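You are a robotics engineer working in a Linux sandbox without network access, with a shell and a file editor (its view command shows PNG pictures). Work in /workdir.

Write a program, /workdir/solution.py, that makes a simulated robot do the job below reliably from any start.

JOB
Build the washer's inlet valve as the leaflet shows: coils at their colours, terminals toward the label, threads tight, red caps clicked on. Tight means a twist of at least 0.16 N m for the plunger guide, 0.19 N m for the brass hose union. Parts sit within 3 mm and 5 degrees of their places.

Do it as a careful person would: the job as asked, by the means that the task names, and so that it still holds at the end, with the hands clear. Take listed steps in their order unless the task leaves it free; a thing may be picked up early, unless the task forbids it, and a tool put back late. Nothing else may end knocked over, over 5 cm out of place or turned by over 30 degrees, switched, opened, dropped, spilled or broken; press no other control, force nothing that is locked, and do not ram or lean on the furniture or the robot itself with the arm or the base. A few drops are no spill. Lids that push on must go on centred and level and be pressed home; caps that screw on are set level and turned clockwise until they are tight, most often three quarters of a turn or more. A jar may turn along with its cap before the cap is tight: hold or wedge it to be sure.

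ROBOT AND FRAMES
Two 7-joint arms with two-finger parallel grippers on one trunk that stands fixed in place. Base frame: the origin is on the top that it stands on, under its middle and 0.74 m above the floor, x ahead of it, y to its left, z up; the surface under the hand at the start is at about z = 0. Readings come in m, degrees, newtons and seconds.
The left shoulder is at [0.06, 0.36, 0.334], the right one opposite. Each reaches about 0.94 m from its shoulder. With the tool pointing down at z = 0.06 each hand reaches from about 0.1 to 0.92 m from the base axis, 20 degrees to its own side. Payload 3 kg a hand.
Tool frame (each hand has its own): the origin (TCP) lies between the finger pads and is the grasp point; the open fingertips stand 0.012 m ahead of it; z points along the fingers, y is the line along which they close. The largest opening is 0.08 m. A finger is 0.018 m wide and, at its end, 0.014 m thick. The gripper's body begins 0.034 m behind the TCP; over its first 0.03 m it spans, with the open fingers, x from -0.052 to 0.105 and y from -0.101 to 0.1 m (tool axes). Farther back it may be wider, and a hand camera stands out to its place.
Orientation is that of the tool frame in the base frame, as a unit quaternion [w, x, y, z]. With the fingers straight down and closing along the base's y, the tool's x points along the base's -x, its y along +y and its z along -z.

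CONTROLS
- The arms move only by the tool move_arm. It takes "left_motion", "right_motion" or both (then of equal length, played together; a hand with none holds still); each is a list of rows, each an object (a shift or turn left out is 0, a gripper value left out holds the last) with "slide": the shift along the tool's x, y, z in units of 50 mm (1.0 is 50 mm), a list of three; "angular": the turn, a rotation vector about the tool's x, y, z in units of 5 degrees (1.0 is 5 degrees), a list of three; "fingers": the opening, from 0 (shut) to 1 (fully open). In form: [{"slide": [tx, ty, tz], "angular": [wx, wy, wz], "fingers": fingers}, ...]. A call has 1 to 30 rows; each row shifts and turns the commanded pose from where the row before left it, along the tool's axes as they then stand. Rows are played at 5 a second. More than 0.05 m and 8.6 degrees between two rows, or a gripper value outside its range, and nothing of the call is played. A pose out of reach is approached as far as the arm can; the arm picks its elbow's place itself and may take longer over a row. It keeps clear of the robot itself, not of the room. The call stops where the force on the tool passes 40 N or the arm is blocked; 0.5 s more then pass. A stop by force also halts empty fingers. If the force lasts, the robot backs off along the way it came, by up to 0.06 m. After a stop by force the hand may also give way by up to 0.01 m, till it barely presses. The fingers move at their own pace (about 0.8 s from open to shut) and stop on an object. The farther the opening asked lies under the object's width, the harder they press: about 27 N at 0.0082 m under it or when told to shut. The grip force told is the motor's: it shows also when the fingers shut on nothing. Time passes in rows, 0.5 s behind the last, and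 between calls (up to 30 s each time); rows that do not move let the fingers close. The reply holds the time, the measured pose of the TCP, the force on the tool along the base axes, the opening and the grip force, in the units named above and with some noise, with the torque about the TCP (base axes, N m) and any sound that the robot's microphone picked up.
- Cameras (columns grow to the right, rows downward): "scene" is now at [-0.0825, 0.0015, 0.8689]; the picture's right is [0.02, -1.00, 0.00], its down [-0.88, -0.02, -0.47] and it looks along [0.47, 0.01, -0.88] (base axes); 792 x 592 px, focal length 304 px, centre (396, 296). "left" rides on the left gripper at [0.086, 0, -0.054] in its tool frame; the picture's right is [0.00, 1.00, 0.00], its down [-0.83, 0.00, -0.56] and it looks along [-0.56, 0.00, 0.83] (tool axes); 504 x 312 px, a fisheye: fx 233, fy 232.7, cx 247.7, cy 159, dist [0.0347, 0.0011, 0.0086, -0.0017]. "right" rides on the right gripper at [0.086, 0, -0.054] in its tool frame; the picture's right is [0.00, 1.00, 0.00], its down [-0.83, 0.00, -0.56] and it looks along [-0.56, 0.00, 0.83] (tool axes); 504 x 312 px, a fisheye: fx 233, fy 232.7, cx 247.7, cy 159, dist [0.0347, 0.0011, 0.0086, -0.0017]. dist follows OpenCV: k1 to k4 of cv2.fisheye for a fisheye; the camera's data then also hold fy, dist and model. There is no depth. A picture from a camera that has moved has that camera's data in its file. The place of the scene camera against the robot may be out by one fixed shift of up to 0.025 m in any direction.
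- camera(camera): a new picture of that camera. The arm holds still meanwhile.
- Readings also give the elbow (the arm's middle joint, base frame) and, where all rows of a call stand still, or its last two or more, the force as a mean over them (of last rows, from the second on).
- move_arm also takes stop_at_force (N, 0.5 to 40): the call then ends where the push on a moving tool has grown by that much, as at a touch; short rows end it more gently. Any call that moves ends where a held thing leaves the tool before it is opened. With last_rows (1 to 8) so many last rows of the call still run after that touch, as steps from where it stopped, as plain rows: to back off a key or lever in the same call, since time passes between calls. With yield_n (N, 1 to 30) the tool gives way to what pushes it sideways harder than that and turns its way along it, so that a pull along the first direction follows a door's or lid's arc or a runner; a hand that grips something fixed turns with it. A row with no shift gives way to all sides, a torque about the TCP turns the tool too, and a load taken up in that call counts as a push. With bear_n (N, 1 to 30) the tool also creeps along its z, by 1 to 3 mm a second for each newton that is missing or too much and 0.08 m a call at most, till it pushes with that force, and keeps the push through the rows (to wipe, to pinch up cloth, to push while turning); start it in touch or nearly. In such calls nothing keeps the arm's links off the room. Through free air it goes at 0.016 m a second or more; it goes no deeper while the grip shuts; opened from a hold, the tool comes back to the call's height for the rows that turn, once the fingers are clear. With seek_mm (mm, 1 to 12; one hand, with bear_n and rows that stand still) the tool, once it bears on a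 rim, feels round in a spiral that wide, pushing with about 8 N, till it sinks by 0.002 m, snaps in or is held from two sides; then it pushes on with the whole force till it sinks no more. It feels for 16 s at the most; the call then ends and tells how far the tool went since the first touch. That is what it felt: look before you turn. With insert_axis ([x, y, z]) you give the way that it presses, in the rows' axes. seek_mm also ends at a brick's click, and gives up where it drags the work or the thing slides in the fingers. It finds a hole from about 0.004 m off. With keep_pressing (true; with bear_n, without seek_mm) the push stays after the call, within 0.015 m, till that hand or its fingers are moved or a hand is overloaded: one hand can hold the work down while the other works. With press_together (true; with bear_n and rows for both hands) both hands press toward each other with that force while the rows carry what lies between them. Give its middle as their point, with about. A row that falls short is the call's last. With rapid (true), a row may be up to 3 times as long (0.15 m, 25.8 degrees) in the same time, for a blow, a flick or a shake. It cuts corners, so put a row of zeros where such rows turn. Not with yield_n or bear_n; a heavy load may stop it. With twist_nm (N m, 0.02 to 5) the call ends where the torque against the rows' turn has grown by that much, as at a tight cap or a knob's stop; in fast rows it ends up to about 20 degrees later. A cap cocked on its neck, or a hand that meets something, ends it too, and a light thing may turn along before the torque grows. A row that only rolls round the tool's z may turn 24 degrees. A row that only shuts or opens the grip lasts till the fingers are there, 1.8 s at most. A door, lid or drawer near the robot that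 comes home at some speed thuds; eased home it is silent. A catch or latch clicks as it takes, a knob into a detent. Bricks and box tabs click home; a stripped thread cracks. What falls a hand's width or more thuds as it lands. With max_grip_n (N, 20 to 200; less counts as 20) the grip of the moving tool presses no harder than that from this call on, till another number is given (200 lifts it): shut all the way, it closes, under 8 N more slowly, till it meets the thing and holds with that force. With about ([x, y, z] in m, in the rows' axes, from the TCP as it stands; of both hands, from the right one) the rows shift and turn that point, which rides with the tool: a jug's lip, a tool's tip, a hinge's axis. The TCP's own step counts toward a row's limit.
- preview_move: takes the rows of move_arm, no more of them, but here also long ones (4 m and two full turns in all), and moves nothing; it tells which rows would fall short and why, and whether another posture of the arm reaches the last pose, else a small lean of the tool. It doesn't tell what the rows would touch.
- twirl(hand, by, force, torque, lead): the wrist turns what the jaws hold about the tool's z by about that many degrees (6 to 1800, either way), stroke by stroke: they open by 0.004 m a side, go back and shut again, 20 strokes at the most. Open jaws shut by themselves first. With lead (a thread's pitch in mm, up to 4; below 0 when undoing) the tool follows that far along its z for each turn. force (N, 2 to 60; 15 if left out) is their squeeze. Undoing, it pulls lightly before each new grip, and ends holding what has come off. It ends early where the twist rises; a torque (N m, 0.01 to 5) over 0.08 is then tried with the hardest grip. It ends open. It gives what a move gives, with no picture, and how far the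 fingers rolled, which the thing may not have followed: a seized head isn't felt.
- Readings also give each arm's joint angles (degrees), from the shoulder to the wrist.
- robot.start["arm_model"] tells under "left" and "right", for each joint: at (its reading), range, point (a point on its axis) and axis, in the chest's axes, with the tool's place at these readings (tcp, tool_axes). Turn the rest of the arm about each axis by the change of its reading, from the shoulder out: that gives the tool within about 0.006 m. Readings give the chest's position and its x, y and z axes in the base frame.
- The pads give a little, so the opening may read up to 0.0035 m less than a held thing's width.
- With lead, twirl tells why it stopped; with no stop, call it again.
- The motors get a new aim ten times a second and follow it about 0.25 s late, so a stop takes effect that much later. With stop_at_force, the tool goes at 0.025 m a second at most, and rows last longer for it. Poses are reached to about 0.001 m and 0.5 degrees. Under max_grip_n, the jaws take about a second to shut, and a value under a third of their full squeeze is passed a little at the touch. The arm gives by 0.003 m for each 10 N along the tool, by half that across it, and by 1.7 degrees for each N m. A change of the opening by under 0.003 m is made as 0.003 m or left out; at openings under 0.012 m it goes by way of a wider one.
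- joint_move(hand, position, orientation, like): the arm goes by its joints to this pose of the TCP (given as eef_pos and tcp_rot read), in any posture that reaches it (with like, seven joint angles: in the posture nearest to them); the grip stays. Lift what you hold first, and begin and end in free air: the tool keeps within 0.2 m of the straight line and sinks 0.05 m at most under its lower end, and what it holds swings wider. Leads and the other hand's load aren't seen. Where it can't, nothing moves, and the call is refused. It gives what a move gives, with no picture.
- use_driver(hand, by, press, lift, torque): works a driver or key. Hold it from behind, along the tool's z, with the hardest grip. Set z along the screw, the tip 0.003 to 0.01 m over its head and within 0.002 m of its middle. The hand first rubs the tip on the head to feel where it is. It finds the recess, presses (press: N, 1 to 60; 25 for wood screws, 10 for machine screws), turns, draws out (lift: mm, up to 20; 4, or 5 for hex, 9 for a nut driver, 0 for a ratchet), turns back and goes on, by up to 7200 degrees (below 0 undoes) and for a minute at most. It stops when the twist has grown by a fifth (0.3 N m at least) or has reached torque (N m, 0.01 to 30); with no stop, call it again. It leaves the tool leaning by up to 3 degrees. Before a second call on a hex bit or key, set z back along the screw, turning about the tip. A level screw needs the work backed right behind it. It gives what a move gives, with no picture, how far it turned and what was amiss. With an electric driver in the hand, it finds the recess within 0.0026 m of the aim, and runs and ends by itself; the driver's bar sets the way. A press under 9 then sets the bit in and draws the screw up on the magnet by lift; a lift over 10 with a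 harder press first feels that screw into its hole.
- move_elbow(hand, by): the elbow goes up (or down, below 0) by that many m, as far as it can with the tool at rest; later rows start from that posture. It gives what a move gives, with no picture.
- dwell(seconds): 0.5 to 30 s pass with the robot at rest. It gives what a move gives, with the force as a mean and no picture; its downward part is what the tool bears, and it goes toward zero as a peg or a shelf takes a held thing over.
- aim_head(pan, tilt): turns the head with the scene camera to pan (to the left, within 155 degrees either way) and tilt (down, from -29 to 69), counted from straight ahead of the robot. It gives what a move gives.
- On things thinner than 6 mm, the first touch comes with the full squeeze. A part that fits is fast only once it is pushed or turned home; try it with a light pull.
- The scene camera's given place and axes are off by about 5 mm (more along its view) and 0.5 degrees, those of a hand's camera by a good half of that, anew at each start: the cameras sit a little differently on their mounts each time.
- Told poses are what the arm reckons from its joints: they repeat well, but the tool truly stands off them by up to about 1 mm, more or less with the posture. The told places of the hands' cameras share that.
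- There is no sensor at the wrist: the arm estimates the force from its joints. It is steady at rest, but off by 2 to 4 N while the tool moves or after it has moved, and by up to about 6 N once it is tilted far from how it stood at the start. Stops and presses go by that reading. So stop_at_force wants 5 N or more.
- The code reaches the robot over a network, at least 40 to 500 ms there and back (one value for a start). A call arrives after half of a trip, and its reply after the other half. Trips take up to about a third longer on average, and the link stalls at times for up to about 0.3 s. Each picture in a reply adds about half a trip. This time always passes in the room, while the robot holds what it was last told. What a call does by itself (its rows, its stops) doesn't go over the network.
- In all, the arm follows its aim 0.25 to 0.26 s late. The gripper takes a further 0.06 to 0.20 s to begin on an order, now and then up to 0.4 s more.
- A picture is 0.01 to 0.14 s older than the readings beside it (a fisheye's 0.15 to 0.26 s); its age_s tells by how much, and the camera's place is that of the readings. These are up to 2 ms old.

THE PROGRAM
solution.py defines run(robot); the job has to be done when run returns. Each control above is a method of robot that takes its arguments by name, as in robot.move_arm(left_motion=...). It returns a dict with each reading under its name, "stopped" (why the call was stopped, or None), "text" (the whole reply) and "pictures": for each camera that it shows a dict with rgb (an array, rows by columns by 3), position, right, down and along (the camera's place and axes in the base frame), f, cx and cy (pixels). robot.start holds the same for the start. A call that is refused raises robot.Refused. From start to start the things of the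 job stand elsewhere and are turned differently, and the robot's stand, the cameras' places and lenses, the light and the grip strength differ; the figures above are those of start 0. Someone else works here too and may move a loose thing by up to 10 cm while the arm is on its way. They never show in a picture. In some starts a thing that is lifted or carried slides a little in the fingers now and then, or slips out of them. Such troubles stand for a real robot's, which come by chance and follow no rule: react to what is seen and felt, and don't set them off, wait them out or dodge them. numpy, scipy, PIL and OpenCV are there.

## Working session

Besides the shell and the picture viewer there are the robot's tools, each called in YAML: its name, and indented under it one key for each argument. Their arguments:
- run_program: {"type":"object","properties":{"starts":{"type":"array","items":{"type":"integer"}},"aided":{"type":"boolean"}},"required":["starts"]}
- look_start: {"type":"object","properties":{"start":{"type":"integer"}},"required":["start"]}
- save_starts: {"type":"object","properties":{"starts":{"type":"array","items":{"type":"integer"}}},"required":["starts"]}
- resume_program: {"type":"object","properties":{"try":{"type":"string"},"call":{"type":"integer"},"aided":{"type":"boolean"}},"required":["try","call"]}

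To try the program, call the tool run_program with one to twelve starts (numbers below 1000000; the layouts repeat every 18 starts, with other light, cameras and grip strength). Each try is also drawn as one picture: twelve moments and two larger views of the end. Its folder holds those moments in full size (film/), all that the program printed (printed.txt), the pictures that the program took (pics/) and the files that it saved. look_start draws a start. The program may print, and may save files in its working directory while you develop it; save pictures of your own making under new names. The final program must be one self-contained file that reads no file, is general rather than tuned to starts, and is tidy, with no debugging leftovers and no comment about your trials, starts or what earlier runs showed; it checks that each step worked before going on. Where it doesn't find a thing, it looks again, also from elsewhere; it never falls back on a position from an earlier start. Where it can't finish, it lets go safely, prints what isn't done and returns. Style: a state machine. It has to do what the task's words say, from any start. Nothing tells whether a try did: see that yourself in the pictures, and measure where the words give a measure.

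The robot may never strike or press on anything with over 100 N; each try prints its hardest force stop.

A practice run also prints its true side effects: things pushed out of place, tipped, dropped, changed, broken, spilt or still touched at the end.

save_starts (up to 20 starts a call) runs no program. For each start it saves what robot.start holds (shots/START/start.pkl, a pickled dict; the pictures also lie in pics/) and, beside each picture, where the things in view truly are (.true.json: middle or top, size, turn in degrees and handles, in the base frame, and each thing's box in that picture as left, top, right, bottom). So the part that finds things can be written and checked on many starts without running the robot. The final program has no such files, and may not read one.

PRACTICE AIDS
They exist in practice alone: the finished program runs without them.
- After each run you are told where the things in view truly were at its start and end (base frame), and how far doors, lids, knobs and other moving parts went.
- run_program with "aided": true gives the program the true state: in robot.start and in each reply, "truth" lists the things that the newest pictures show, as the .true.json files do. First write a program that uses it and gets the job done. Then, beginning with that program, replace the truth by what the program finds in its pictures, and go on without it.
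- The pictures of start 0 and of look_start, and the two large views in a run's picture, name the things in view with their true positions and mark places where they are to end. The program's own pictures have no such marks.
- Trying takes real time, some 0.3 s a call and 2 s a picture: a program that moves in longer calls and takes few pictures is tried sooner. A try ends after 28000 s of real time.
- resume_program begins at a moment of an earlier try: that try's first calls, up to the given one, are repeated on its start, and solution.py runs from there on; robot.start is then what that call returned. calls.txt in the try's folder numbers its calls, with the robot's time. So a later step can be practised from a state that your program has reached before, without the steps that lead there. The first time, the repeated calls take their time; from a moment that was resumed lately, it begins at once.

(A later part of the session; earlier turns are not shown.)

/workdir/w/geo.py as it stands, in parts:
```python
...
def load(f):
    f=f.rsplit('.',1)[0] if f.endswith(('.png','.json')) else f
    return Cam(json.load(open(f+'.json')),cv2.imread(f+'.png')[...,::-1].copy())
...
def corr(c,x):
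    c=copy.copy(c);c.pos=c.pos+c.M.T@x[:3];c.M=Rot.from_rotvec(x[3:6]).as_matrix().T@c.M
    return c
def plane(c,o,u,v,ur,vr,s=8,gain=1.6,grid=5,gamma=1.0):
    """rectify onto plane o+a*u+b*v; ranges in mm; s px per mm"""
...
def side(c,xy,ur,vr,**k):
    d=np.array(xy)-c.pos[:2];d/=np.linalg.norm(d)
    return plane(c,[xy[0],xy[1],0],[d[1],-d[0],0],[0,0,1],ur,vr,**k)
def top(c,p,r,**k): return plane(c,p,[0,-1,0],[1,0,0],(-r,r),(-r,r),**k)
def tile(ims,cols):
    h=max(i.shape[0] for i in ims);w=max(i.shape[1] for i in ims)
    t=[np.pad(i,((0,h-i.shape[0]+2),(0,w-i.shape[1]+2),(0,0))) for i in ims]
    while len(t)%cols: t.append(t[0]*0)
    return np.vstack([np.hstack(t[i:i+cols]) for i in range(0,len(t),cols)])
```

```bash
cd /workdir; python3 - <<'E'
import re,glob
f=sorted(glob.glob('runs/*_start9'))[-1]
for l in open(f+'/printed.txt'):
    l=re.sub(r'\(1 is at the shoulder\)','',l.strip())
    l=re.sub(r'(rows? \d+)(, \d+)+',r'\1..',l)
    print(l[:170])
E
```

```text
right go [ 0.4 -0.5  0.3] -> [ 0.3996 -0.5002  0.2992] None [] 1.7
left go [0.36 0.12 0.2 ] -> [0.3597 0.1204 0.2001] None [] 4.1
[23.1, -16.1, 16.6, 157.7, 7.3, 37.8, 33.4]
PREV left (-50, 0.025, 0, 0) left : row 11.. (row 11: the arm would meet the robot's body; short by 0.004 m and 0.0 degrees; no clear posture reaches the last pose from h
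PREV left (-50, 0.025, 0, 15) left : row 14.. (row 14: the arm would meet the robot's body; short by 0.013 m and 0.0 degrees; no clear posture reaches the last pose from 
PREV left (-50, 0.025, 0, 30) left : row 16.. (row 16: joint 4 at its end ; short by 0.008 m and 0.0 degrees; no clear posture reaches the last pose from here; it does wi
PREV left (-50, 0.025, 0, 40) left : row 18.. (row 18: the arm would meet the robot's body; short by 0.006 m and 0.0 degrees; no clear posture reaches the last pose from 
PREV left (-50, 0.025, 0, 50) left : row 20 (row 20: the arm would meet the robot's body; short by 0.009 m and 0.0 degrees; no clear posture reaches the last pose from he
PREV left (-50, 0.025, 40, 0) left : row 15.. (row 15: the arm would meet the robot's body; short by 0.004 m and 0.0 degrees; no clear posture reaches the last pose from 
PREV left (-50, 0.025, 40, 15) left : row 14.. (row 14: joint 4 at its end ; short by 0.005 m and 0.0 degrees; no clear posture reaches the last pose from here)
PREV left (-50, 0.025, 40, 30) left : row 16.. (row 16: joint 4 at its end ; short by 0.008 m and 0.0 degrees; no clear posture reaches the last pose from here)
PREV left (-50, 0.025, 40, 40) left : row 19.. (row 19: joint 4 at its end ; short by 0.012 m and 0.0 degrees; no clear posture reaches the last pose from here)
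PREV left (-50, 0.025, 40, 50) left : row 19.. (row 19: the arm would meet the robot's body; short by 0.005 m and 0.0 degrees; no clear posture reaches the last pose from
PREV left (-50, 0.025, -40, 0) left : row 15.. (row 15: the arm would meet the robot's body; short by 0.005 m and 0.0 degrees; no clear posture reaches the last pose from
PREV left (-50, 0.025, -40, 15) left : row 15.. (row 15: joint 1, 4 at its end ; short by 0.012 m and 0.0 degrees; no clear posture reaches the last pose from here)
PREV left (-50, 0.025, -40, 30) left : row 16.. (row 16: the arm would meet the robot's body; short by 0.006 m and 0.0 degrees; no clear posture reaches the last pose fro
PREV left (-50, 0.025, -40, 40) left : row 19.. (row 19: the arm would meet the robot's body; short by 0.012 m and 0.0 degrees; no clear posture reaches the last pose fro
PREV left (-50, 0.025, -40, 50) left : row 19.. (row 19: the arm would meet the robot's body; short by 0.005 m and 0.0 degrees; no clear posture reaches the last pose fro
PREV left (-50, 0.08, 0, 0) left : row 8.. (row 8: joint 4 at its end ; short by 0.009 m and 0.0 degrees; no clear posture reaches the last pose from here)
PREV left (-50, 0.08, 0, 15) left : row 12.. (row 12: joint 4 at its end ; short by 0.004 m and 0.0 degrees; no clear posture reaches the last pose from here; it does wit
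PREV left (-50, 0.08, 0, 30) left : row 19.. (row 19: joint 2, 4 at its end ; short by 0.008 m and 0.0 degrees; no clear posture reaches the last pose from here; it does 
PREV left (-50, 0.08, 0, 40) every row is in reach
PREV left (-50, 0.08, 0, 50) every row is in reach
PREV left (-50, 0.08, 40, 0) left : row 8.. (row 8: joint 4 at its end ; short by 0.009 m and 0.0 degrees; no clear posture reaches the last pose from here)
PREV left (-50, 0.08, 40, 15) left : row 12.. (row 12: joint 4 at its end ; short by 0.009 m and 0.0 degrees; no clear posture reaches the last pose from here)
PREV left (-50, 0.08, 40, 30) left : row 17.. (row 17: joint 4 at its end ; short by 0.006 m and 0.0 degrees; no clear posture reaches the last pose from here)
PREV left (-50, 0.08, 40, 40) left : row 17.. (row 17: joint 4 at its end ; short by 0.008 m and 0.0 degrees; no clear posture reaches the last pose from here)
PREV left (-50, 0.08, 40, 50) left : row 18.. (row 18: the arm would meet the robot's body; short by 0.006 m and 0.0 degrees; no clear posture reaches the last pose from 
PREV left (-50, 0.08, -40, 0) left : row 8.. (row 8: joint 4 at its end ; short by 0.009 m and 0.0 degrees; no clear posture reaches the last pose from here)
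PREV left (-50, 0.08, -40, 15) left : row 12.. (row 12: joint 4 at its end ; short by 0.009 m and 0.0 degrees; no clear posture reaches the last pose from here)
PREV left (-50, 0.08, -40, 30) left : row 17.. (row 17: joint 4 at its end ; short by 0.006 m and 0.0 degrees; no clear posture reaches the last pose from here)
PREV left (-50, 0.08, -40, 40) left : row 17.. (row 17: joint 4 at its end ; short by 0.01 m and 0.0 degrees; no clear posture reaches the last pose from here)
PREV left (-50, 0.08, -40, 50) left : row 18.. (row 18: the arm would meet the robot's body; short by 0.006 m and 0.0 degrees; no clear posture reaches the last pose from
left go [0.4  0.45 0.3 ] -> [0.4006 0.4499 0.2999] None [] 18.1
left go [0.2  0.75 0.3 ] -> [0.2002 0.7488 0.3026] None [] 21.5
[-34.3, -26.0, -34.2, 145.4, -17.5, 57.4, 14.1]
right go [ 0.36 -0.3   0.25] -> [ 0.3608 -0.3008  0.2503] None [] 23.4
right go [0.33 0.   0.2 ] -> [0.3302 0.0006 0.2012] None [] 25.8
[29.4, -4.9, 23.9, 145.6, 3.5, 39.0, -9.7]
PREV right (-50, 0.025, 180, 0) right : row 17.. (row 17: the arm would meet the other arm; short by 0.012 m and 0.0 degrees; no clear posture reaches the last pose from 
PREV right (-50, 0.025, 180, -10) right : row 18.. (row 18: the arm would meet the robot's body; short by 0.007 m and 0.0 degrees; no clear posture reaches the last pose 
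PREV right (-50, 0.025, 180, -20) right : row 19.. (row 19: the arm would meet the robot's body; short by 0.007 m and 0.0 degrees; no clear posture reaches the last pose 
PREV right (-50, 0.025, 150, 0) right : row 17.. (row 17: the arm would meet the other arm; short by 0.013 m and 0.0 degrees; no clear posture reaches the last pose from 
PREV right (-50, 0.025, 150, -10) right : row 18.. (row 18: the arm would meet the robot's body; short by 0.009 m and 0.0 degrees; no clear posture reaches the last pose 
PREV right (-50, 0.025, 150, -20) right : row 19.. (row 19: the arm would meet the robot's body; short by 0.011 m and 0.0 degrees; no clear posture reaches the last pose 
PREV right (-50, 0.025, 120, 0) right : row 13.. (row 13: the arm would meet the robot's body; short by 0.004 m and 0.0 degrees; no clear posture reaches the last pose fr
PREV right (-50, 0.025, 120, -10) right : row 14.. (row 14: the arm would meet the robot's body; short by 0.005 m and 0.0 degrees; no clear posture reaches the last pose 
PREV right (-50, 0.025, 120, -20) right : row 15.. (row 15: the arm would meet the robot's body; short by 0.009 m and 0.0 degrees; no clear posture reaches the last pose 
PREV right (-50, 0.025, 90, 0) right : row 12.. (row 12: the arm would meet the robot's body; short by 0.009 m and 0.0 degrees; no clear posture reaches the last pose fro
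PREV right (-50, 0.025, 90, -10) right : row 12.. (row 12: the arm would meet the robot's body; short by 0.007 m and 0.0 degrees; no clear posture reaches the last pose f
PREV right (-50, 0.025, 90, -20) right : row 12.. (row 12: the arm would meet the robot's body; short by 0.005 m and 0.0 degrees; no clear posture reaches the last pose f
PREV right (-50, 0.025, 0, 0) right : row 11.. (row 11: the arm would meet the robot's body; short by 0.004 m and 0.0 degrees; no clear posture reaches the last pose from
PREV right (-50, 0.025, 0, 15) right : row 14.. (row 14: the arm would meet the robot's body; short by 0.013 m and 0.0 degrees; no clear posture reaches the last pose fro
PREV right (-50, 0.025, 0, 30) right : row 16.. (row 16: the arm would meet the robot's body; short by 0.005 m and 0.0 degrees; no clear posture reaches the last pose fro
PREV right (-50, 0.025, 30, 0) right : row 13.. (row 13: the arm would meet the robot's body; short by 0.006 m and 0.0 degrees; no clear posture reaches the last pose fro
PREV right (-50, 0.025, 30, 15) right : row 15.. (row 15: the arm would meet the robot's body; short by 0.011 m and 0.0 degrees; no clear posture reaches the last pose fr
PREV right (-50, 0.025, 30, 30) right : row 17.. (row 17: the arm would meet the robot's body; short by 0.011 m and 0.0 degrees; no clear posture reaches the last pose fr
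PREV right (-50, 0.025, 60, 0) right : row 14.. (row 14: the arm would meet the robot's body; short by 0.011 m and 0.0 degrees; no clear posture reaches the last pose fro
PREV right (-50, 0.025, 60, 15) right : row 15.. (row 15: the arm would meet the robot's body; short by 0.008 m and 0.0 degrees; no clear posture reaches the last pose fr
PREV right (-50, 0.025, 60, 30) right : row 16.. (row 16: the arm would meet the robot's body; short by 0.006 m and 0.0 degrees; no clear posture reaches the last pose fr
```

```bash
cd /workdir; cat > w/lib1.py <<'E'
import numpy as np, cv2, pickle
from scipy.spatial.transform import Rotation as Rot
np.set_printoptions(suppress=True,precision=4,linewidth=160)
DOWN=np.array([[-1.,0,0],[0,1,0],[0,0,-1]])
def q2R(q): return Rot.from_quat([q[1],q[2],q[3],q[0]]).as_matrix()
def Rz(d): return Rot.from_euler('z',d,degrees=True).as_matrix()
def Ry(d): return Rot.from_euler('y',d,degrees=True).as_matrix()
def ori(yaw,tilt=0): return Rz(yaw)@Ry(tilt)@DOWN
Z=np.array([0,0,1.])
class Arm:
    def __init__(s,robot,side):
        s.robot=robot;s.side=side;s.r=robot.start;s.sync()
    @property
    def p(s): return np.array(s.r[s.side+'_eef_pos'])
    @property
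    def R(s): return q2R(s.r[s.side+'_tcp_rot'])
    @property
    def F(s): return np.array(s.r[s.side+'_wrist_force'])
    @property
    def w(s): return s.r[s.side+'_gripper_width']
    def sync(s): s.cp,s.cR=s.p,s.R
    def path(s,p,R=None,step=0.04,ang=8,p0=None,R0=None):
        p0=s.cp if p0 is None else p0;R0=s.cR if R0 is None else R0
        R=R0 if R is None else R;p=np.array(p,float)
        rv=Rot.from_matrix(R0.T@R).as_rotvec()
        n=max(1,int(np.ceil(np.linalg.norm(p-p0)/step)),int(np.ceil(np.degrees(np.linalg.norm(rv))/ang)))
        return [(p0+(p-p0)*i/n,R0@Rot.from_rotvec(rv*i/n).as_matrix()) for i in range(1,n+1)]
    def play(s,poses,fingers=None,**kw):
        rows=[]
        for p,R in poses:
            row=dict(slide=(s.cR.T@(p-s.cp)/0.05).tolist(),angular=(np.degrees(Rot.from_matrix(s.cR.T@R).as_rotvec())/5).tolist())
            if fingers is not None: row['fingers']=fingers
            rows.append(row);s.cp,s.cR=np.array(p),R
        for i in range(0,len(rows),30):
            s.r=s.robot.move_arm(**{s.side+'_motion':rows[i:i+30]},**kw)
            if s.r['stopped']: s.sync();break
        return s.r
    def go(s,p,R=None,step=0.04,ang=8,still=0,**kw):
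        ps=s.path(p,R,step,ang)
        return s.play(ps+[ps[-1]]*still,**kw)
    def err(s,p=None):
        return (s.p-(s.cp if p is None else p))*1000,np.degrees(Rot.from_matrix(s.R@s.cR.T).as_rotvec())
    def pic(s):
        return s.robot.camera(camera=s.side)['pictures'][s.side]
    def say(s,tag):
        r=s.r;print(tag,'t',r['time'],'p',s.p*1000,'e',np.round(s.err()[0],1),np.round(s.err()[1],1),'F',s.F,'T',r[s.side+'_torque'],'w',s.w,r[s.side+'_grasp_force'],r['stopped'],{k:v for k,v in r.items() if not k.startswith(('left_','right_','chest','head','left j','right j')) and k not in('text','time','stopped','pictures','truth')})
E
cat w/lib1.py > solution.py; cat >> solution.py <<'E'
def run(robot):
    L=Arm(robot,'left');Rr=Arm(robot,'right')
    Rr.go([0.4,-0.5,0.3],DOWN)
    rng=np.random.default_rng(0)
    def E(tag,p=None):
        e,a=L.err(p);print(tag,np.round(e,1),np.round(a,1),L.F)
    for trial in range(6):
        p=np.array([0.366,rng.uniform(-.06,.06),0.17]);R=ori(rng.uniform(-90,30),0)
        L.go(p+[0,0.1,0.05],R);L.go(p+0.03*Z,R);L.go(p,step=0.015);E('arrive')
        for i in range(3): L.go(p,still=1);E(' still')
        if trial%2==0:
            for i in range(5):
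                L.go(L.cp+(p-L.p),still=1);E(' integ',p)
        else:
            n=16;ps=[(p+0.003*(1-k/n)*np.array([np.cos(k*1.57),np.sin(k*1.57),0]),R) for k in range(n+1)]
            L.play(ps+[ps[-1]]);E(' dither',p)
            L.go(p,still=1);E(' still',p)
        for i in range(4):
            p=p-0.004*Z
            L.go(L.cp-0.004*Z,step=0.002,still=1);E(' down',p)
E
```

```text
(no output)
```

run_program:
  starts: [9]

```text
start 9: the program ran to its end; ended at 134 s after 82 calls; force stops 0; side effects: none; picture: runs/007_start9/film.png
truly, at the start (base frame, m): rubber diaphragm middle [0.155, 0.25, 0.011], turned 94.0 degrees; blue coil middle [0.276, -0.274, 0.017], turned -75.0 degrees; rubber diaphragm middle [0.201, 0.253, 0.011], turned 94.0 degrees; yellow coil middle [0.351, -0.262, 0.017], turned -89.0 degrees; rubber diaphragm middle [0.247, 0.256, 0.011], turned 94.0 degrees; green coil middle [0.201, -0.283, 0.017], turned -79.0 degrees; clamp bar middle [0.461, 0.037, 0.017], turned -87.0 degrees; flow limiter middle [0.299, 0.26, 0.017], turned 94.0 degrees; mesh strainer middle [0.349, 0.197, 0.015], turned 94.0 degrees; plunger guide middle [0.189, -0.218, 0.033], turned 97.0 degrees; plunger guide middle [0.254, -0.21, 0.033], turned 97.0 degrees; plunger guide middle [0.32, -0.202, 0.033], turned 97.0 degrees; push cap middle [0.387, -0.193, 0.012], turned 97.0 degrees; push cap middle [0.403, -0.252, 0.012], turned 97.0 degrees; brass hose union middle [0.351, 0.263, 0.032], turned 94.0 degrees; inlet valve leaflet middle [0.619, 0.085, 0.133], turned -88.0 degrees
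truly, at the end (base frame, m): rubber diaphragm middle [0.155, 0.25, 0.011], turned 94.0 degrees; blue coil middle [0.276, -0.274, 0.017], turned -75.0 degrees; rubber diaphragm middle [0.201, 0.253, 0.011], turned 94.0 degrees; yellow coil middle [0.351, -0.262, 0.017], turned -89.0 degrees; rubber diaphragm middle [0.247, 0.256, 0.011], turned 94.0 degrees; green coil middle [0.201, -0.283, 0.017], turned -79.0 degrees; clamp bar middle [0.461, 0.037, 0.017], turned -87.0 degrees; flow limiter middle [0.299, 0.26, 0.017], turned 94.0 degrees; mesh strainer middle [0.349, 0.197, 0.015], turned 94.0 degrees; plunger guide middle [0.189, -0.218, 0.033], turned 97.0 degrees; plunger guide middle [0.254, -0.21, 0.033], turned 97.0 degrees; plunger guide middle [0.32, -0.202, 0.033], turned 97.0 degrees; push cap middle [0.387, -0.193, 0.012], turned 97.0 degrees; push cap middle [0.403, -0.252, 0.012], turned 97.0 degrees; brass hose union middle [0.351, 0.263, 0.032], turned 94.0 degrees; bar rest middle [0.461, 0.037, 0.007], turned -87.0 degrees
1 -0.5 -0.2] [ 0.   0.  -0.1] [-1.5  0.  -0.3]
 still [-0.1 -0.5 -0.2] [ 0.   0.  -0.1] [-1.6  0.  -0.3]
 integ [ 0.   0.6 -0.2] [0.  0.  0.1] [-2.   0.2  0.1]
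 integ [ 0.5 -0.1  0.4] [ 0.   0.  -0.1] [-0.9  0.8 -0.4]
 integ [-0.6  0.1  0.3] [ 0.   0.  -0.1] [-0.9  0.3  0.1]
 integ [ 0.8 -0.2  0.2] [0.  0.  0.1] [-1.3  0.7 -0.1]
 integ [-0.4  0.  -0.7] [ 0.   0.  -0.1] [-1.2  0.5 -0.1]
 down [-0.5  0.   0. ] [ 0.   0.  -0.1] [-1.1  0.4 -0.1]
 down [-0.4 -0.1 -0.1] [ 0.   0.  -0.1] [-1.   0.6  0.4]
 down [-0.5 -0.1  0. ] [0.  0.  0.1] [-0.9  0.5  0.8]
 down [-0.2 -0.3  0.3] [ 0.   0.  -0.1] [-0.8 -0.6  1.2]
arrive [ 0.5 -0.7 -0.3] [ 0.1  0.1 -0.2] [-0.7 -1.   0.6]
 still [ 0.4 -0.7  0. ] [ 0.1  0.1 -0.2] [-0.8 -1.1  0.5]
 still [ 0.4 -0.7  0. ] [ 0.1  0.1 -0.2] [-0.8 -1.1  0.4]
 still [ 0.4 -0.7  0. ] [ 0.1  0.1 -0.2] [-0.8 -1.1  0.5]
 dither [ 0.1 -0.7  0.1] [ 0.1  0.1 -0.2] [-0.2 -1.5  0.1]
 still [ 0.1 -0.7  0.1] [ 0.1  0.1 -0.2] [-0.1 -1.5  0. ]
 down [ 0.5 -0.6  1.1] [ 0.1  0.1 -0.2] [-1.1 -0.8 -0.1]
 down [ 0.2 -0.6  0.2] [ 0.1  0.1 -0.2] [-0.8 -0.3  0.4]
 down [ 0.2 -0.5  1.1] [ 0.1  0.1 -0.2] [-0.5 -0.4  0.8]
 down [ 0.3 -0.9  1.2] [ 0.1  0.1 -0.2] [0.  0.2 1.8]
arrive [ 0.7 -0.4  0.8] [-0.1 -0.   0.2] [-0.8 -0.2  1.9]
 still [ 0.6 -0.4  1. ] [-0.1 -0.   0.1] [-0.8 -0.2  1.8]
 still [ 0.6 -0.4  1. ] [-0.1 -0.   0.1] [-0.8 -0.2  1.8]
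 still [ 0.6 -0.4  1. ] [-0.1 -0.   0.1] [-0.9 -0.2  1.8]
 integ [-0.4 -0.  -0.2] [-0.1 -0.   0.1] [-0.7 -0.5  2.2]
 integ [-0.4 -0.  -0.2] [-0.1 -0.   0.1] [-0.8 -0.5  2.2]
 integ [ 0.6  0.6 -0.2] [-0.1 -0.   0.2] [-1.5 -0.5  1.8]
 integ [-0.5 -0.3 -0.1] [-0.1 -0.   0.1] [-1.2 -0.1  2. ]
 integ [ 0.7 -0.4  0.9] [-0.1 -0.   0.2] [-2.1 -0.2  1. ]
 down [ 0.7 -0.1  0.4] [-0.1 -0.   0.1] [-2.  -0.1  1.4]
 down [ 0.6  0.3 -0.1] [-0.1 -0.   0.1] [-1.6 -0.2  0.4]
 down [0.8 0.1 0.4] [-0.1 -0.   0.2] [-1.3 -0.3  0.7]
 down [0.2 0.3 0.8] [-0.1 -0.   0.1] [-1.8 -0.1  0.5]
arrive [ 0.2 -0.1  1. ] [-0.1 -0.2  0.2] [-1.   0.1 -0.7]
 still [-0.1 -0.1  1. ] [-0.1 -0.2  0.2] [-0.9  0.2 -0.8]
 still [-0.1 -0.1  1. ] [-0.1 -0.2  0.2] [-1.   0.2 -0.8]
 still [-0.1 -0.1  1. ] [-0.1 -0.2  0.2] [-1.   0.2 -0.9]
 dither [ 0.3 -0.6  0.5] [-0.1 -0.2  0.2] [-1.1 -0.6 -1.6]
 still [ 0.3 -0.6  0.5] [-0.1 -0.2  0.2] [-1.1 -0.7 -1.6]
 down [0.7 0.1 0.7] [-0.1 -0.2  0.2] [-0.6 -0.6 -0.8]
 down [0.6 0.2 0.2] [-0.1 -0.2  0.2] [-1.1 -0.5 -0.9]
 down [0.8 0.1 0.5] [-0.1 -0.2  0.2] [-0.9 -0.4 -0.7]
 down [ 0.8 -0.3  0.6] [-0.1 -0.2  0.2] [-0.7 -0.3  0.6]
```

```bash
cd /workdir; f=$(ls -d runs/*_start9 | tail -1); cat $f/printed.txt
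```

```text
arrive [ 0.8  0.4 -0.7] [ 0.   0.3 -0.1] [-1.8 -0.8  2.2]
 still [ 0.7  0.4 -0.4] [-0.   0.2 -0.1] [-1.8 -0.9  2.3]
 still [ 0.7  0.4 -0.4] [-0.   0.2 -0.1] [-1.9 -0.9  2.2]
 still [ 0.7  0.4 -0.4] [-0.   0.2 -0.1] [-1.8 -1.   2.3]
 integ [-0.4 -0.5 -0.4] [-0.   0.2 -0.1] [-1.6 -0.9  1.8]
 integ [ 0.2 -0.1  0.7] [-0.   0.2 -0.1] [-1.4 -0.7  0.4]
 integ [-0.1 -0.2 -0.1] [-0.   0.2 -0.1] [-1.8 -1.   1.2]
 integ [-0.1 -0.2 -0.1] [-0.   0.2 -0.1] [-1.7 -0.9  1.2]
 integ [ 0.3  0.9 -0.2] [-0.   0.2 -0.1] [-2.  -1.5  0.9]
 down [0.1 0.8 0.2] [-0.   0.2 -0.1] [-1.  -1.1  0.5]
 down [ 0.2  0.9 -0.2] [-0.   0.2 -0.1] [-1.  -0.3  0.8]
 down [0.4 0.7 0.6] [-0.   0.2 -0.1] [-0.8 -0.5  1.1]
 down [0.2 0.6 0.2] [ 0.   0.3 -0.1] [-1.  -0.3  0.7]
arrive [ 0.4 -0.6 -0.2] [-0.1 -0.1 -0. ] [ 0.  -0.3  1.2]
 still [ 0.4 -0.3 -0.2] [-0.1 -0.1  0.1] [ 0.1 -0.1  1. ]
 still [ 0.4 -0.3 -0.2] [-0.1 -0.1  0.1] [0.1 0.  1. ]
 still [ 0.3 -0.3 -0.2] [-0.1 -0.1  0.1] [ 0.  -0.1  0.9]
 dither [ 0.1 -0.  -0.1] [-0.1 -0.1  0.1] [-1.1  0.2  0.4]
 still [ 0.1 -0.  -0.1] [-0.1 -0.1  0.1] [-1.1  0.2  0.4]
 down [ 0.1 -0.1 -0.1] [-0.1 -0.1  0.1] [-1.4 -0.2  0.3]
 down [ 0.3 -0.2  0.1] [-0.1 -0.1  0.1] [-1.6 -0.4  0.6]
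 down [ 0.2 -0.3  0.6] [-0.1 -0.1  0.1] [-1.3  0.   1.2]
 down [ 0.5 -0.2  0.4] [-0.1 -0.1  0.1] [-1.4 -0.6  2.4]
arrive [-0.2 -0.6 -0.5] [0.1 0.  0.1] [-1.5  0.  -0.4]
 still [-0.1 -0.5 -0.2] [ 0.   0.  -0.1] [-1.5  0.1 -0.3]
 still [-0.1 -0.5 -0.2] [ 0.   0.  -0.1] [-1.5  0.  -0.3]
 still [-0.1 -0.5 -0.2] [ 0.   0.  -0.1] [-1.6  0.  -0.3]
 integ [ 0.   0.6 -0.2] [0.  0.  0.1] [-2.   0.2  0.1]
 integ [ 0.5 -0.1  0.4] [ 0.   0.  -0.1] [-0.9  0.8 -0.4]
 integ [-0.6  0.1  0.3] [ 0.   0.  -0.1] [-0.9  0.3  0.1]
 integ [ 0.8 -0.2  0.2] [0.  0.  0.1] [-1.3  0.7 -0.1]
 integ [-0.4  0.  -0.7] [ 0.   0.  -0.1] [-1.2  0.5 -0.1]
 down [-0.5  0.   0. ] [ 0.   0.  -0.1] [-1.1  0.4 -0.1]
 down [-0.4 -0.1 -0.1] [ 0.   0.  -0.1] [-1.   0.6  0.4]
 down [-0.5 -0.1  0. ] [0.  0.  0.1] [-0.9  0.5  0.8]
 down [-0.2 -0.3  0.3] [ 0.   0.  -0.1] [-0.8 -0.6  1.2]
arrive [ 0.5 -0.7 -0.3] [ 0.1  0.1 -0.2] [-0.7 -1.   0.6]
 still [ 0.4 -0.7  0. ] [ 0.1  0.1 -0.2] [-0.8 -1.1  0.5]
 still [ 0.4 -0.7  0. ] [ 0.1  0.1 -0.2] [-0.8 -1.1  0.4]
 still [ 0.4 -0.7  0. ] [ 0.1  0.1 -0.2] [-0.8 -1.1  0.5]
 dither [ 0.1 -0.7  0.1] [ 0.1  0.1 -0.2] [-0.2 -1.5  0.1]
 still [ 0.1 -0.7  0.1] [ 0.1  0.1 -0.2] [-0.1 -1.5  0. ]
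 down [ 0.5 -0.6  1.1] [ 0.1  0.1 -0.2] [-1.1 -0.8 -0.1]
 down [ 0.2 -0.6  0.2] [ 0.1  0.1 -0.2] [-0.8 -0.3  0.4]
 down [ 0.2 -0.5  1.1] [ 0.1  0.1 -0.2] [-0.5 -0.4  0.8]
 down [ 0.3 -0.9  1.2] [ 0.1  0.1 -0.2] [0.  0.2 1.8]
arrive [ 0.7 -0.4  0.8] [-0.1 -0.   0.2] [-0.8 -0.2  1.9]
 still [ 0.6 -0.4  1. ] [-0.1 -0.   0.1] [-0.8 -0.2  1.8]
 still [ 0.6 -0.4  1. ] [-0.1 -0.   0.1] [-0.8 -0.2  1.8]
 still [ 0.6 -0.4  1. ] [-0.1 -0.   0.1] [-0.9 -0.2  1.8]
 integ [-0.4 -0.  -0.2] [-0.1 -0.   0.1] [-0.7 -0.5  2.2]
 integ [-0.4 -0.  -0.2] [-0.1 -0.   0.1] [-0.8 -0.5  2.2]
 integ [ 0.6  0.6 -0.2] [-0.1 -0.   0.2] [-1.5 -0.5  1.8]
 integ [-0.5 -0.3 -0.1] [-0.1 -0.   0.1] [-1.2 -0.1  2. ]
 integ [ 0.7 -0.4  0.9] [-0.1 -0.   0.2] [-2.1 -0.2  1. ]
 down [ 0.7 -0.1  0.4] [-0.1 -0.   0.1] [-2.  -0.1  1.4]
 down [ 0.6  0.3 -0.1] [-0.1 -0.   0.1] [-1.6 -0.2  0.4]
 down [0.8 0.1 0.4] [-0.1 -0.   0.2] [-1.3 -0.3  0.7]
 down [0.2 0.3 0.8] [-0.1 -0.   0.1] [-1.8 -0.1  0.5]
arrive [ 0.2 -0.1  1. ] [-0.1 -0.2  0.2] [-1.   0.1 -0.7]
 still [-0.1 -0.1  1. ] [-0.1 -0.2  0.2] [-0.9  0.2 -0.8]
 still [-0.1 -0.1  1. ] [-0.1 -0.2  0.2] [-1.   0.2 -0.8]
 still [-0.1 -0.1  1. ] [-0.1 -0.2  0.2] [-1.   0.2 -0.9]
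 dither [ 0.3 -0.6  0.5] [-0.1 -0.2  0.2] [-1.1 -0.6 -1.6]
 still [ 0.3 -0.6  0.5] [-0.1 -0.2  0.2] [-1.1 -0.7 -1.6]
 down [0.7 0.1 0.7] [-0.1 -0.2  0.2] [-0.6 -0.6 -0.8]
 down [0.6 0.2 0.2] [-0.1 -0.2  0.2] [-1.1 -0.5 -0.9]
 down [0.8 0.1 0.5] [-0.1 -0.2  0.2] [-0.9 -0.4 -0.7]
 down [ 0.8 -0.3  0.6] [-0.1 -0.2  0.2] [-0.7 -0.3  0.6]
```

```bash
cd /workdir; python3 - <<'E'
import sys;sys.path.insert(0,'w')
from geo import *
x=np.r_[0.00301,-0.00142,-0.00059,np.radians([-0.123,0.115,-0.162])]
C={n:corr(load(f'runs/004_start9/pics/{n:03d}_left'),x) for n in (3,6,8,10,13,15,17,20,24,26,30)}
for c in C.values(): c.pos=c.pos+[0,0,0.0012]
o=np.array([.3661,.0003,0])
a=plane(C[10],o+[0,0,.012],[0,-1,0],[1,0,0],(-135,135),(-105,65),s=5,grid=10)
b=plane(C[10],o+[0,0,.038],[0,-1,0],[1,0,0],(-135,135),(-30,50),s=5,grid=10)
c=plane(C[26],o+[-0.019,0,0],[0,-1,0],[0,0,1],(-135,135),(0,60),s=5,grid=10)
cv2.imwrite('w/a.png',tile([a,b,c],1))
C={n:load(f'runs/004_start9/pics/{n:03d}_right') for n in (51,54,56,58,62,65,69)}
ims=[side(C[65],(.254,-.210),(-25,25),(-8,68)),side(C[62],(.387,-.193),(-25,25),(-8,68)),plane(C[62],[.351,-.244,0],[-1,0,0],[0,0,1],(-25,40),(-8,68)),
top(C[58],(.201,-.283,.030),35,s=6),top(C[54],(.201,-.283,.018),40,s=6),plane(C[69],[.334,-.262,0],[0,-1,0],[0,0,1],(-30,30),(-20,40),gain=2.2)]
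cv2.imwrite('w/b.png',tile(ims,3))
E
```

```text
(no output)
```

View /workdir/w/a.png

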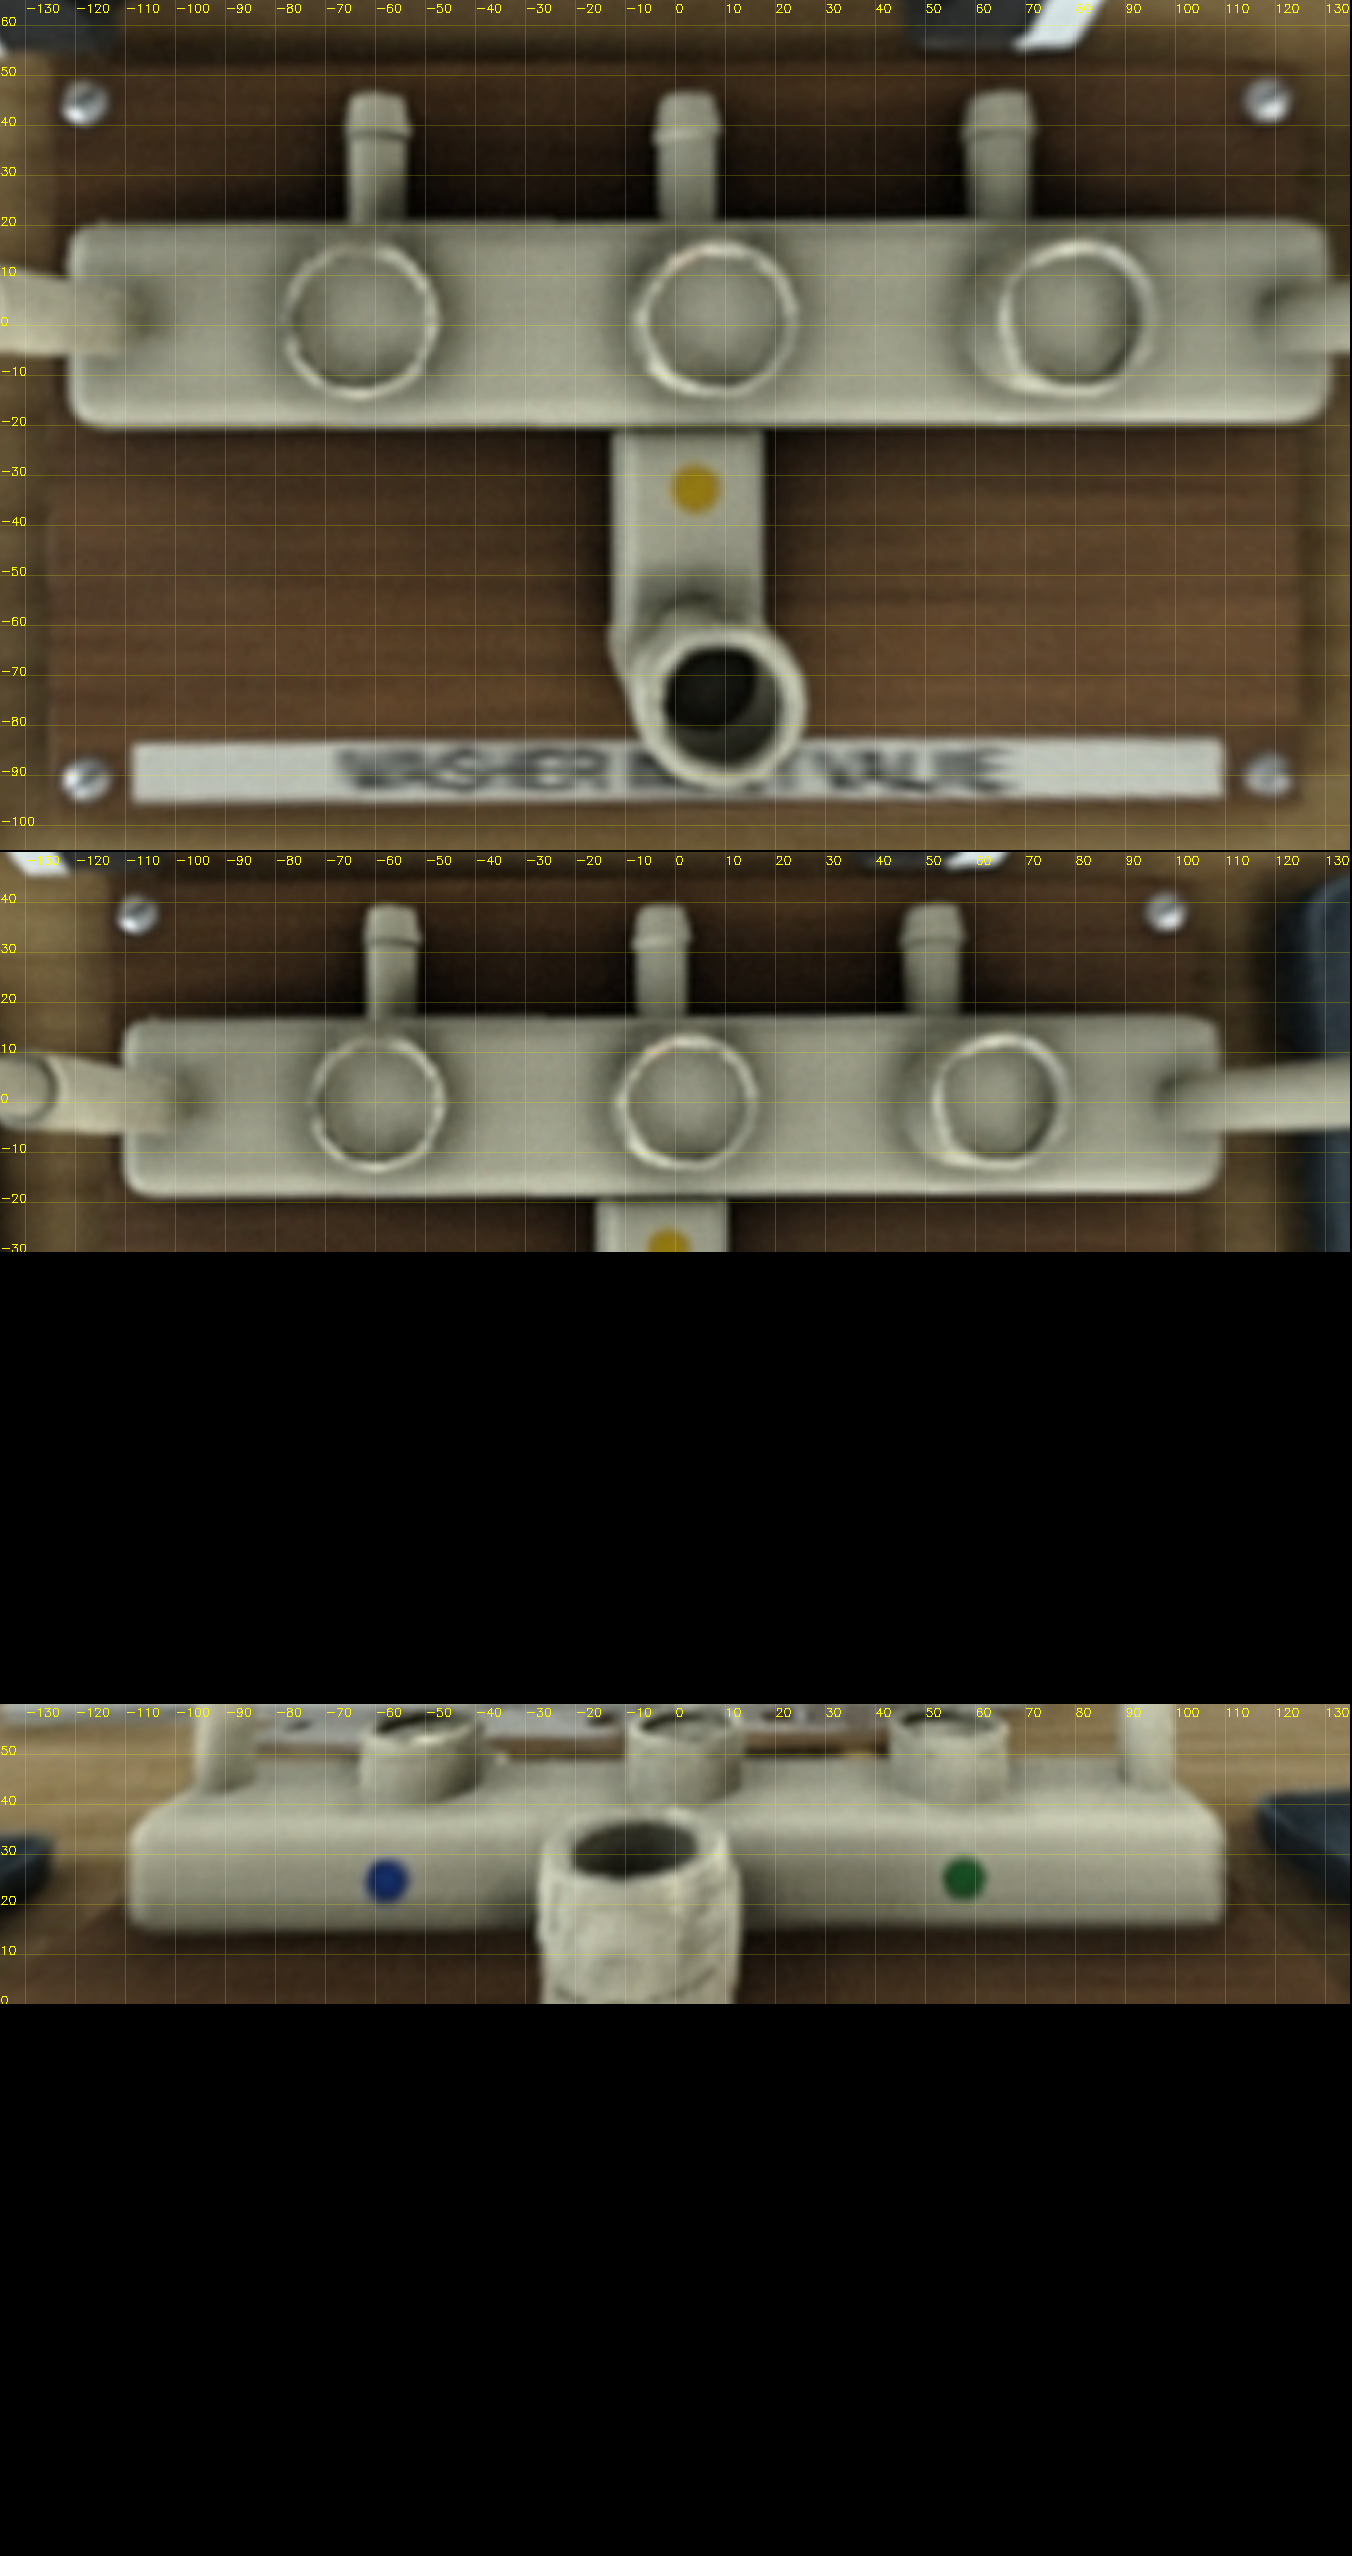

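View /workdir/w/b.png

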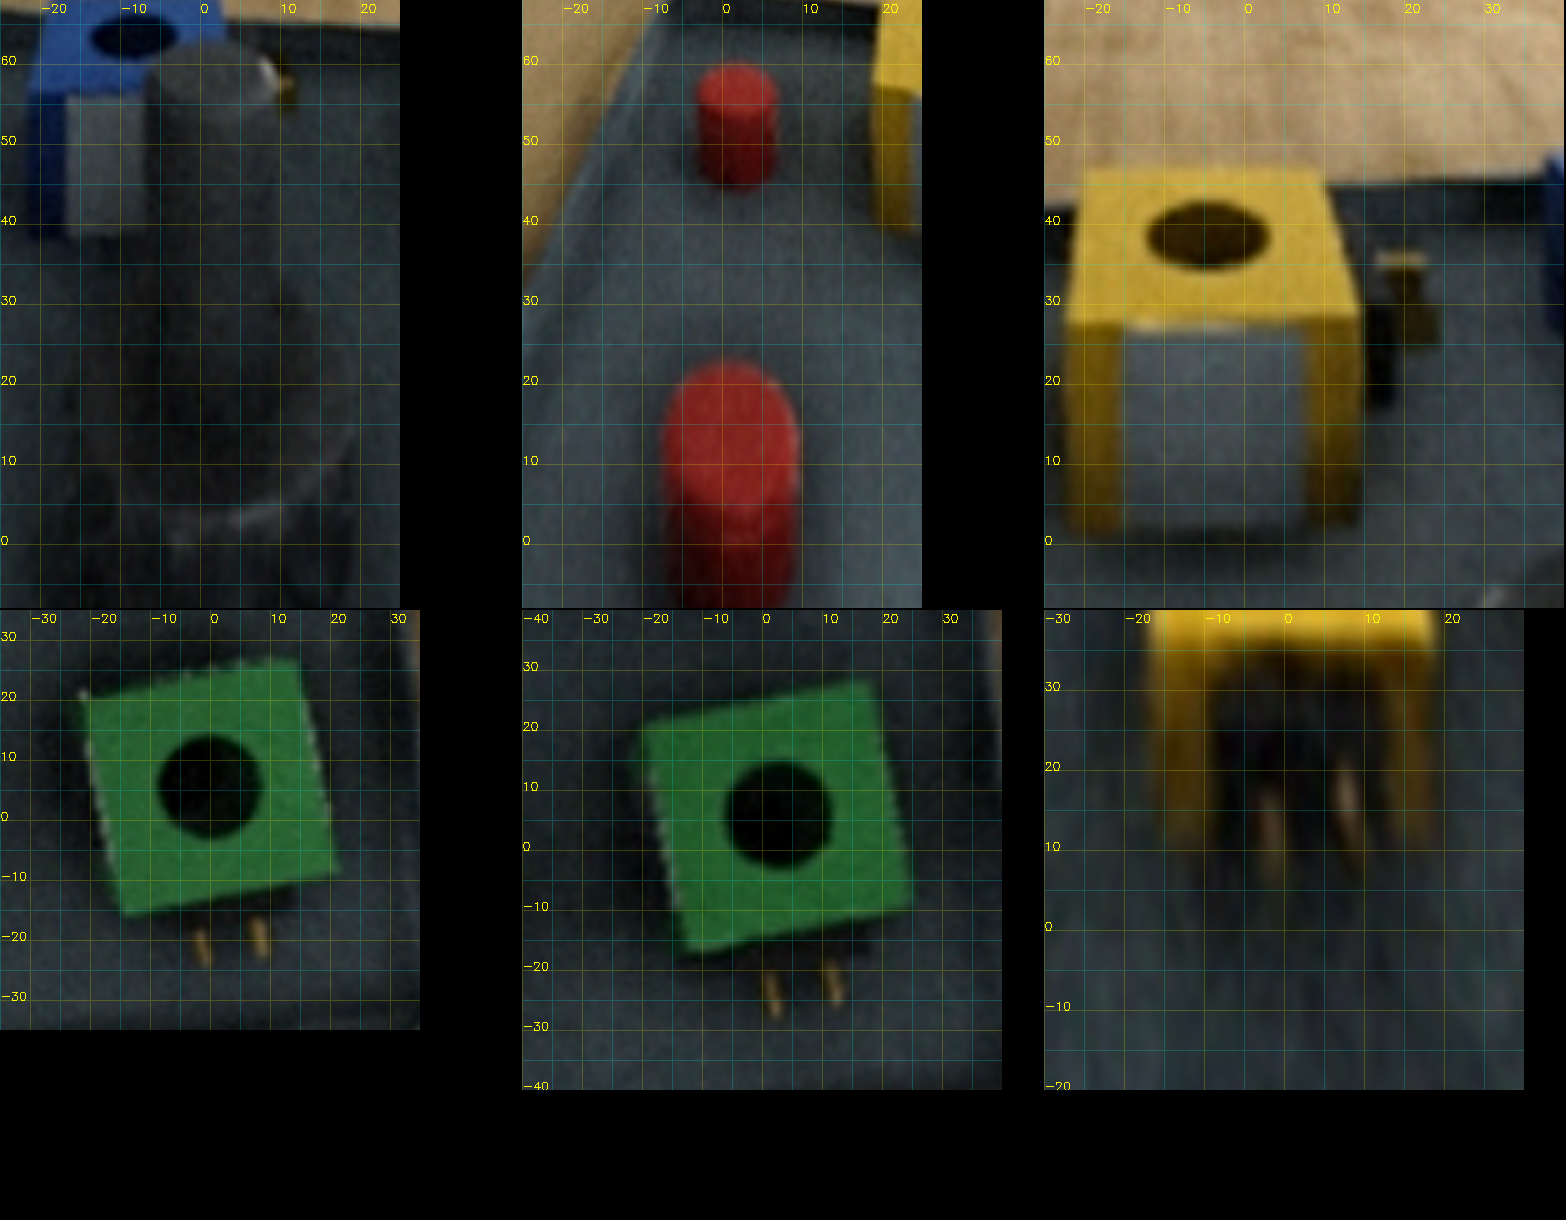

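```bash
cd /workdir; cat w/lib1.py > solution.py; cat >> solution.py <<'E'
def run(robot):
    for pan,tilt in ((85,35),(-85,35),(0,25)):
        robot.aim_head(pan=pan,tilt=tilt);robot.camera(camera='scene')
E
```

```text
(no output)
```

run_program:
  starts: [0,15]

```text
start 0: the program ran to its end; ended at 7 s after 6 calls; force stops 0; side effects: none; picture: runs/008_start0/film.png
truly, at the start (base frame, m): rubber diaphragm middle [0.28, 0.278, 0.011], turned 78.0 degrees; steel plunger middle [0.286, 0.209, 0.021], turned 78.0 degrees; blue coil middle [0.334, -0.267, 0.017], turned -90.0 degrees; rubber diaphragm middle [0.325, 0.269, 0.011], turned 78.0 degrees; steel plunger middle [0.335, 0.199, 0.021], turned 78.0 degrees; yellow coil middle [0.41, -0.275, 0.017], turned -104.0 degrees; rubber diaphragm middle [0.37, 0.26, 0.011], turned 78.0 degrees; steel plunger middle [0.384, 0.189, 0.021], turned 78.0 degrees; green coil middle [0.259, -0.256, 0.017], turned -94.0 degrees; clamp bar middle [0.482, -0.001, 0.017], turned -87.0 degrees; flow limiter middle [0.422, 0.249, 0.017], turned 78.0 degrees; mesh strainer middle [0.453, 0.175, 0.015], turned 78.0 degrees; plunger guide middle [0.264, -0.191, 0.033], turned 82.0 degrees; plunger guide middle [0.329, -0.199, 0.033], turned 82.0 degrees; plunger guide middle [0.395, -0.208, 0.033], turned 82.0 degrees; push cap middle [0.462, -0.217, 0.012], turned 82.0 degrees
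truly, at the end (base frame, m): rubber diaphragm middle [0.28, 0.278, 0.011], turned 78.0 degrees; steel plunger middle [0.286, 0.209, 0.021], turned 78.0 degrees; blue coil middle [0.334, -0.267, 0.017], turned -90.0 degrees; rubber diaphragm middle [0.325, 0.269, 0.011], turned 78.0 degrees; steel plunger middle [0.335, 0.199, 0.021], turned 78.0 degrees; yellow coil middle [0.41, -0.275, 0.017], turned -104.0 degrees; rubber diaphragm middle [0.37, 0.26, 0.011], turned 78.0 degrees; steel plunger middle [0.384, 0.189, 0.021], turned 78.0 degrees; green coil middle [0.259, -0.256, 0.017], turned -94.0 degrees; clamp bar middle [0.482, -0.001, 0.017], turned -87.0 degrees; flow limiter middle [0.422, 0.249, 0.017], turned 78.0 degrees; mesh strainer middle [0.453, 0.175, 0.015], turned 78.0 degrees; plunger guide middle [0.264, -0.191, 0.033], turned 82.0 degrees; plunger guide middle [0.329, -0.199, 0.033], turned 82.0 degrees; plunger guide middle [0.395, -0.208, 0.033], turned 82.0 degrees; push cap middle [0.462, -0.217, 0.012], turned 82.0 degrees

start 15: the program ran to its end; ended at 9 s after 6 calls; force stops 0; side effects: none; picture: runs/008_start15/film.png
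truly, at the start (base frame, m): rubber diaphragm middle [0.227, -0.205, 0.011], turned 80.0 degrees; steel plunger middle [0.235, -0.273, 0.021], turned 80.0 degrees; blue coil middle [0.245, -0.776, 0.017], turned -84.0 degrees; rubber diaphragm middle [0.272, -0.213, 0.011], turned 80.0 degrees; steel plunger middle [0.284, -0.282, 0.021], turned 80.0 degrees; yellow coil middle [0.321, -0.777, 0.017], turned -98.0 degrees; rubber diaphragm middle [0.318, -0.221, 0.011], turned 80.0 degrees; steel plunger middle [0.333, -0.291, 0.021], turned 80.0 degrees; green coil middle [0.169, -0.773, 0.017], turned -88.0 degrees; clamp bar middle [0.471, -0.526, 0.017], turned -92.0 degrees; flow limiter middle [0.37, -0.23, 0.017], turned 80.0 degrees; mesh strainer middle [0.402, -0.303, 0.015], turned 80.0 degrees; plunger guide middle [0.167, -0.707, 0.033], turned 88.0 degrees; plunger guide middle [0.233, -0.709, 0.033], turned 88.0 degrees; plunger guide middle [0.299, -0.712, 0.033], turned 88.0 degrees; push cap middle [0.367, -0.714, 0.012], turned 88.0 degrees
truly, at the end (base frame, m): rubber diaphragm middle [0.227, -0.205, 0.011], turned 80.0 degrees; steel plunger middle [0.235, -0.273, 0.021], turned 80.0 degrees; blue coil middle [0.245, -0.776, 0.017], turned -84.0 degrees; rubber diaphragm middle [0.272, -0.213, 0.011], turned 80.0 degrees; steel plunger middle [0.284, -0.282, 0.021], turned 80.0 degrees; yellow coil middle [0.321, -0.777, 0.017], turned -98.0 degrees; rubber diaphragm middle [0.318, -0.221, 0.011], turned 80.0 degrees; steel plunger middle [0.333, -0.291, 0.021], turned 80.0 degrees; green coil middle [0.169, -0.773, 0.017], turned -88.0 degrees; clamp bar middle [0.471, -0.526, 0.017], turned -92.0 degrees; flow limiter middle [0.37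, -0.23, 0.017], turned 80.0 degrees; mesh strainer middle [0.402, -0.303, 0.015], turned 80.0 degrees; plunger guide middle [0.167, -0.707, 0.033], turned 88.0 degrees; plunger guide middle [0.233, -0.709, 0.033], turned 88.0 degrees; plunger guide middle [0.299, -0.712, 0.033], turned 88.0 degrees; push cap middle [0.367, -0.714, 0.012], turned 88.0 degrees
```

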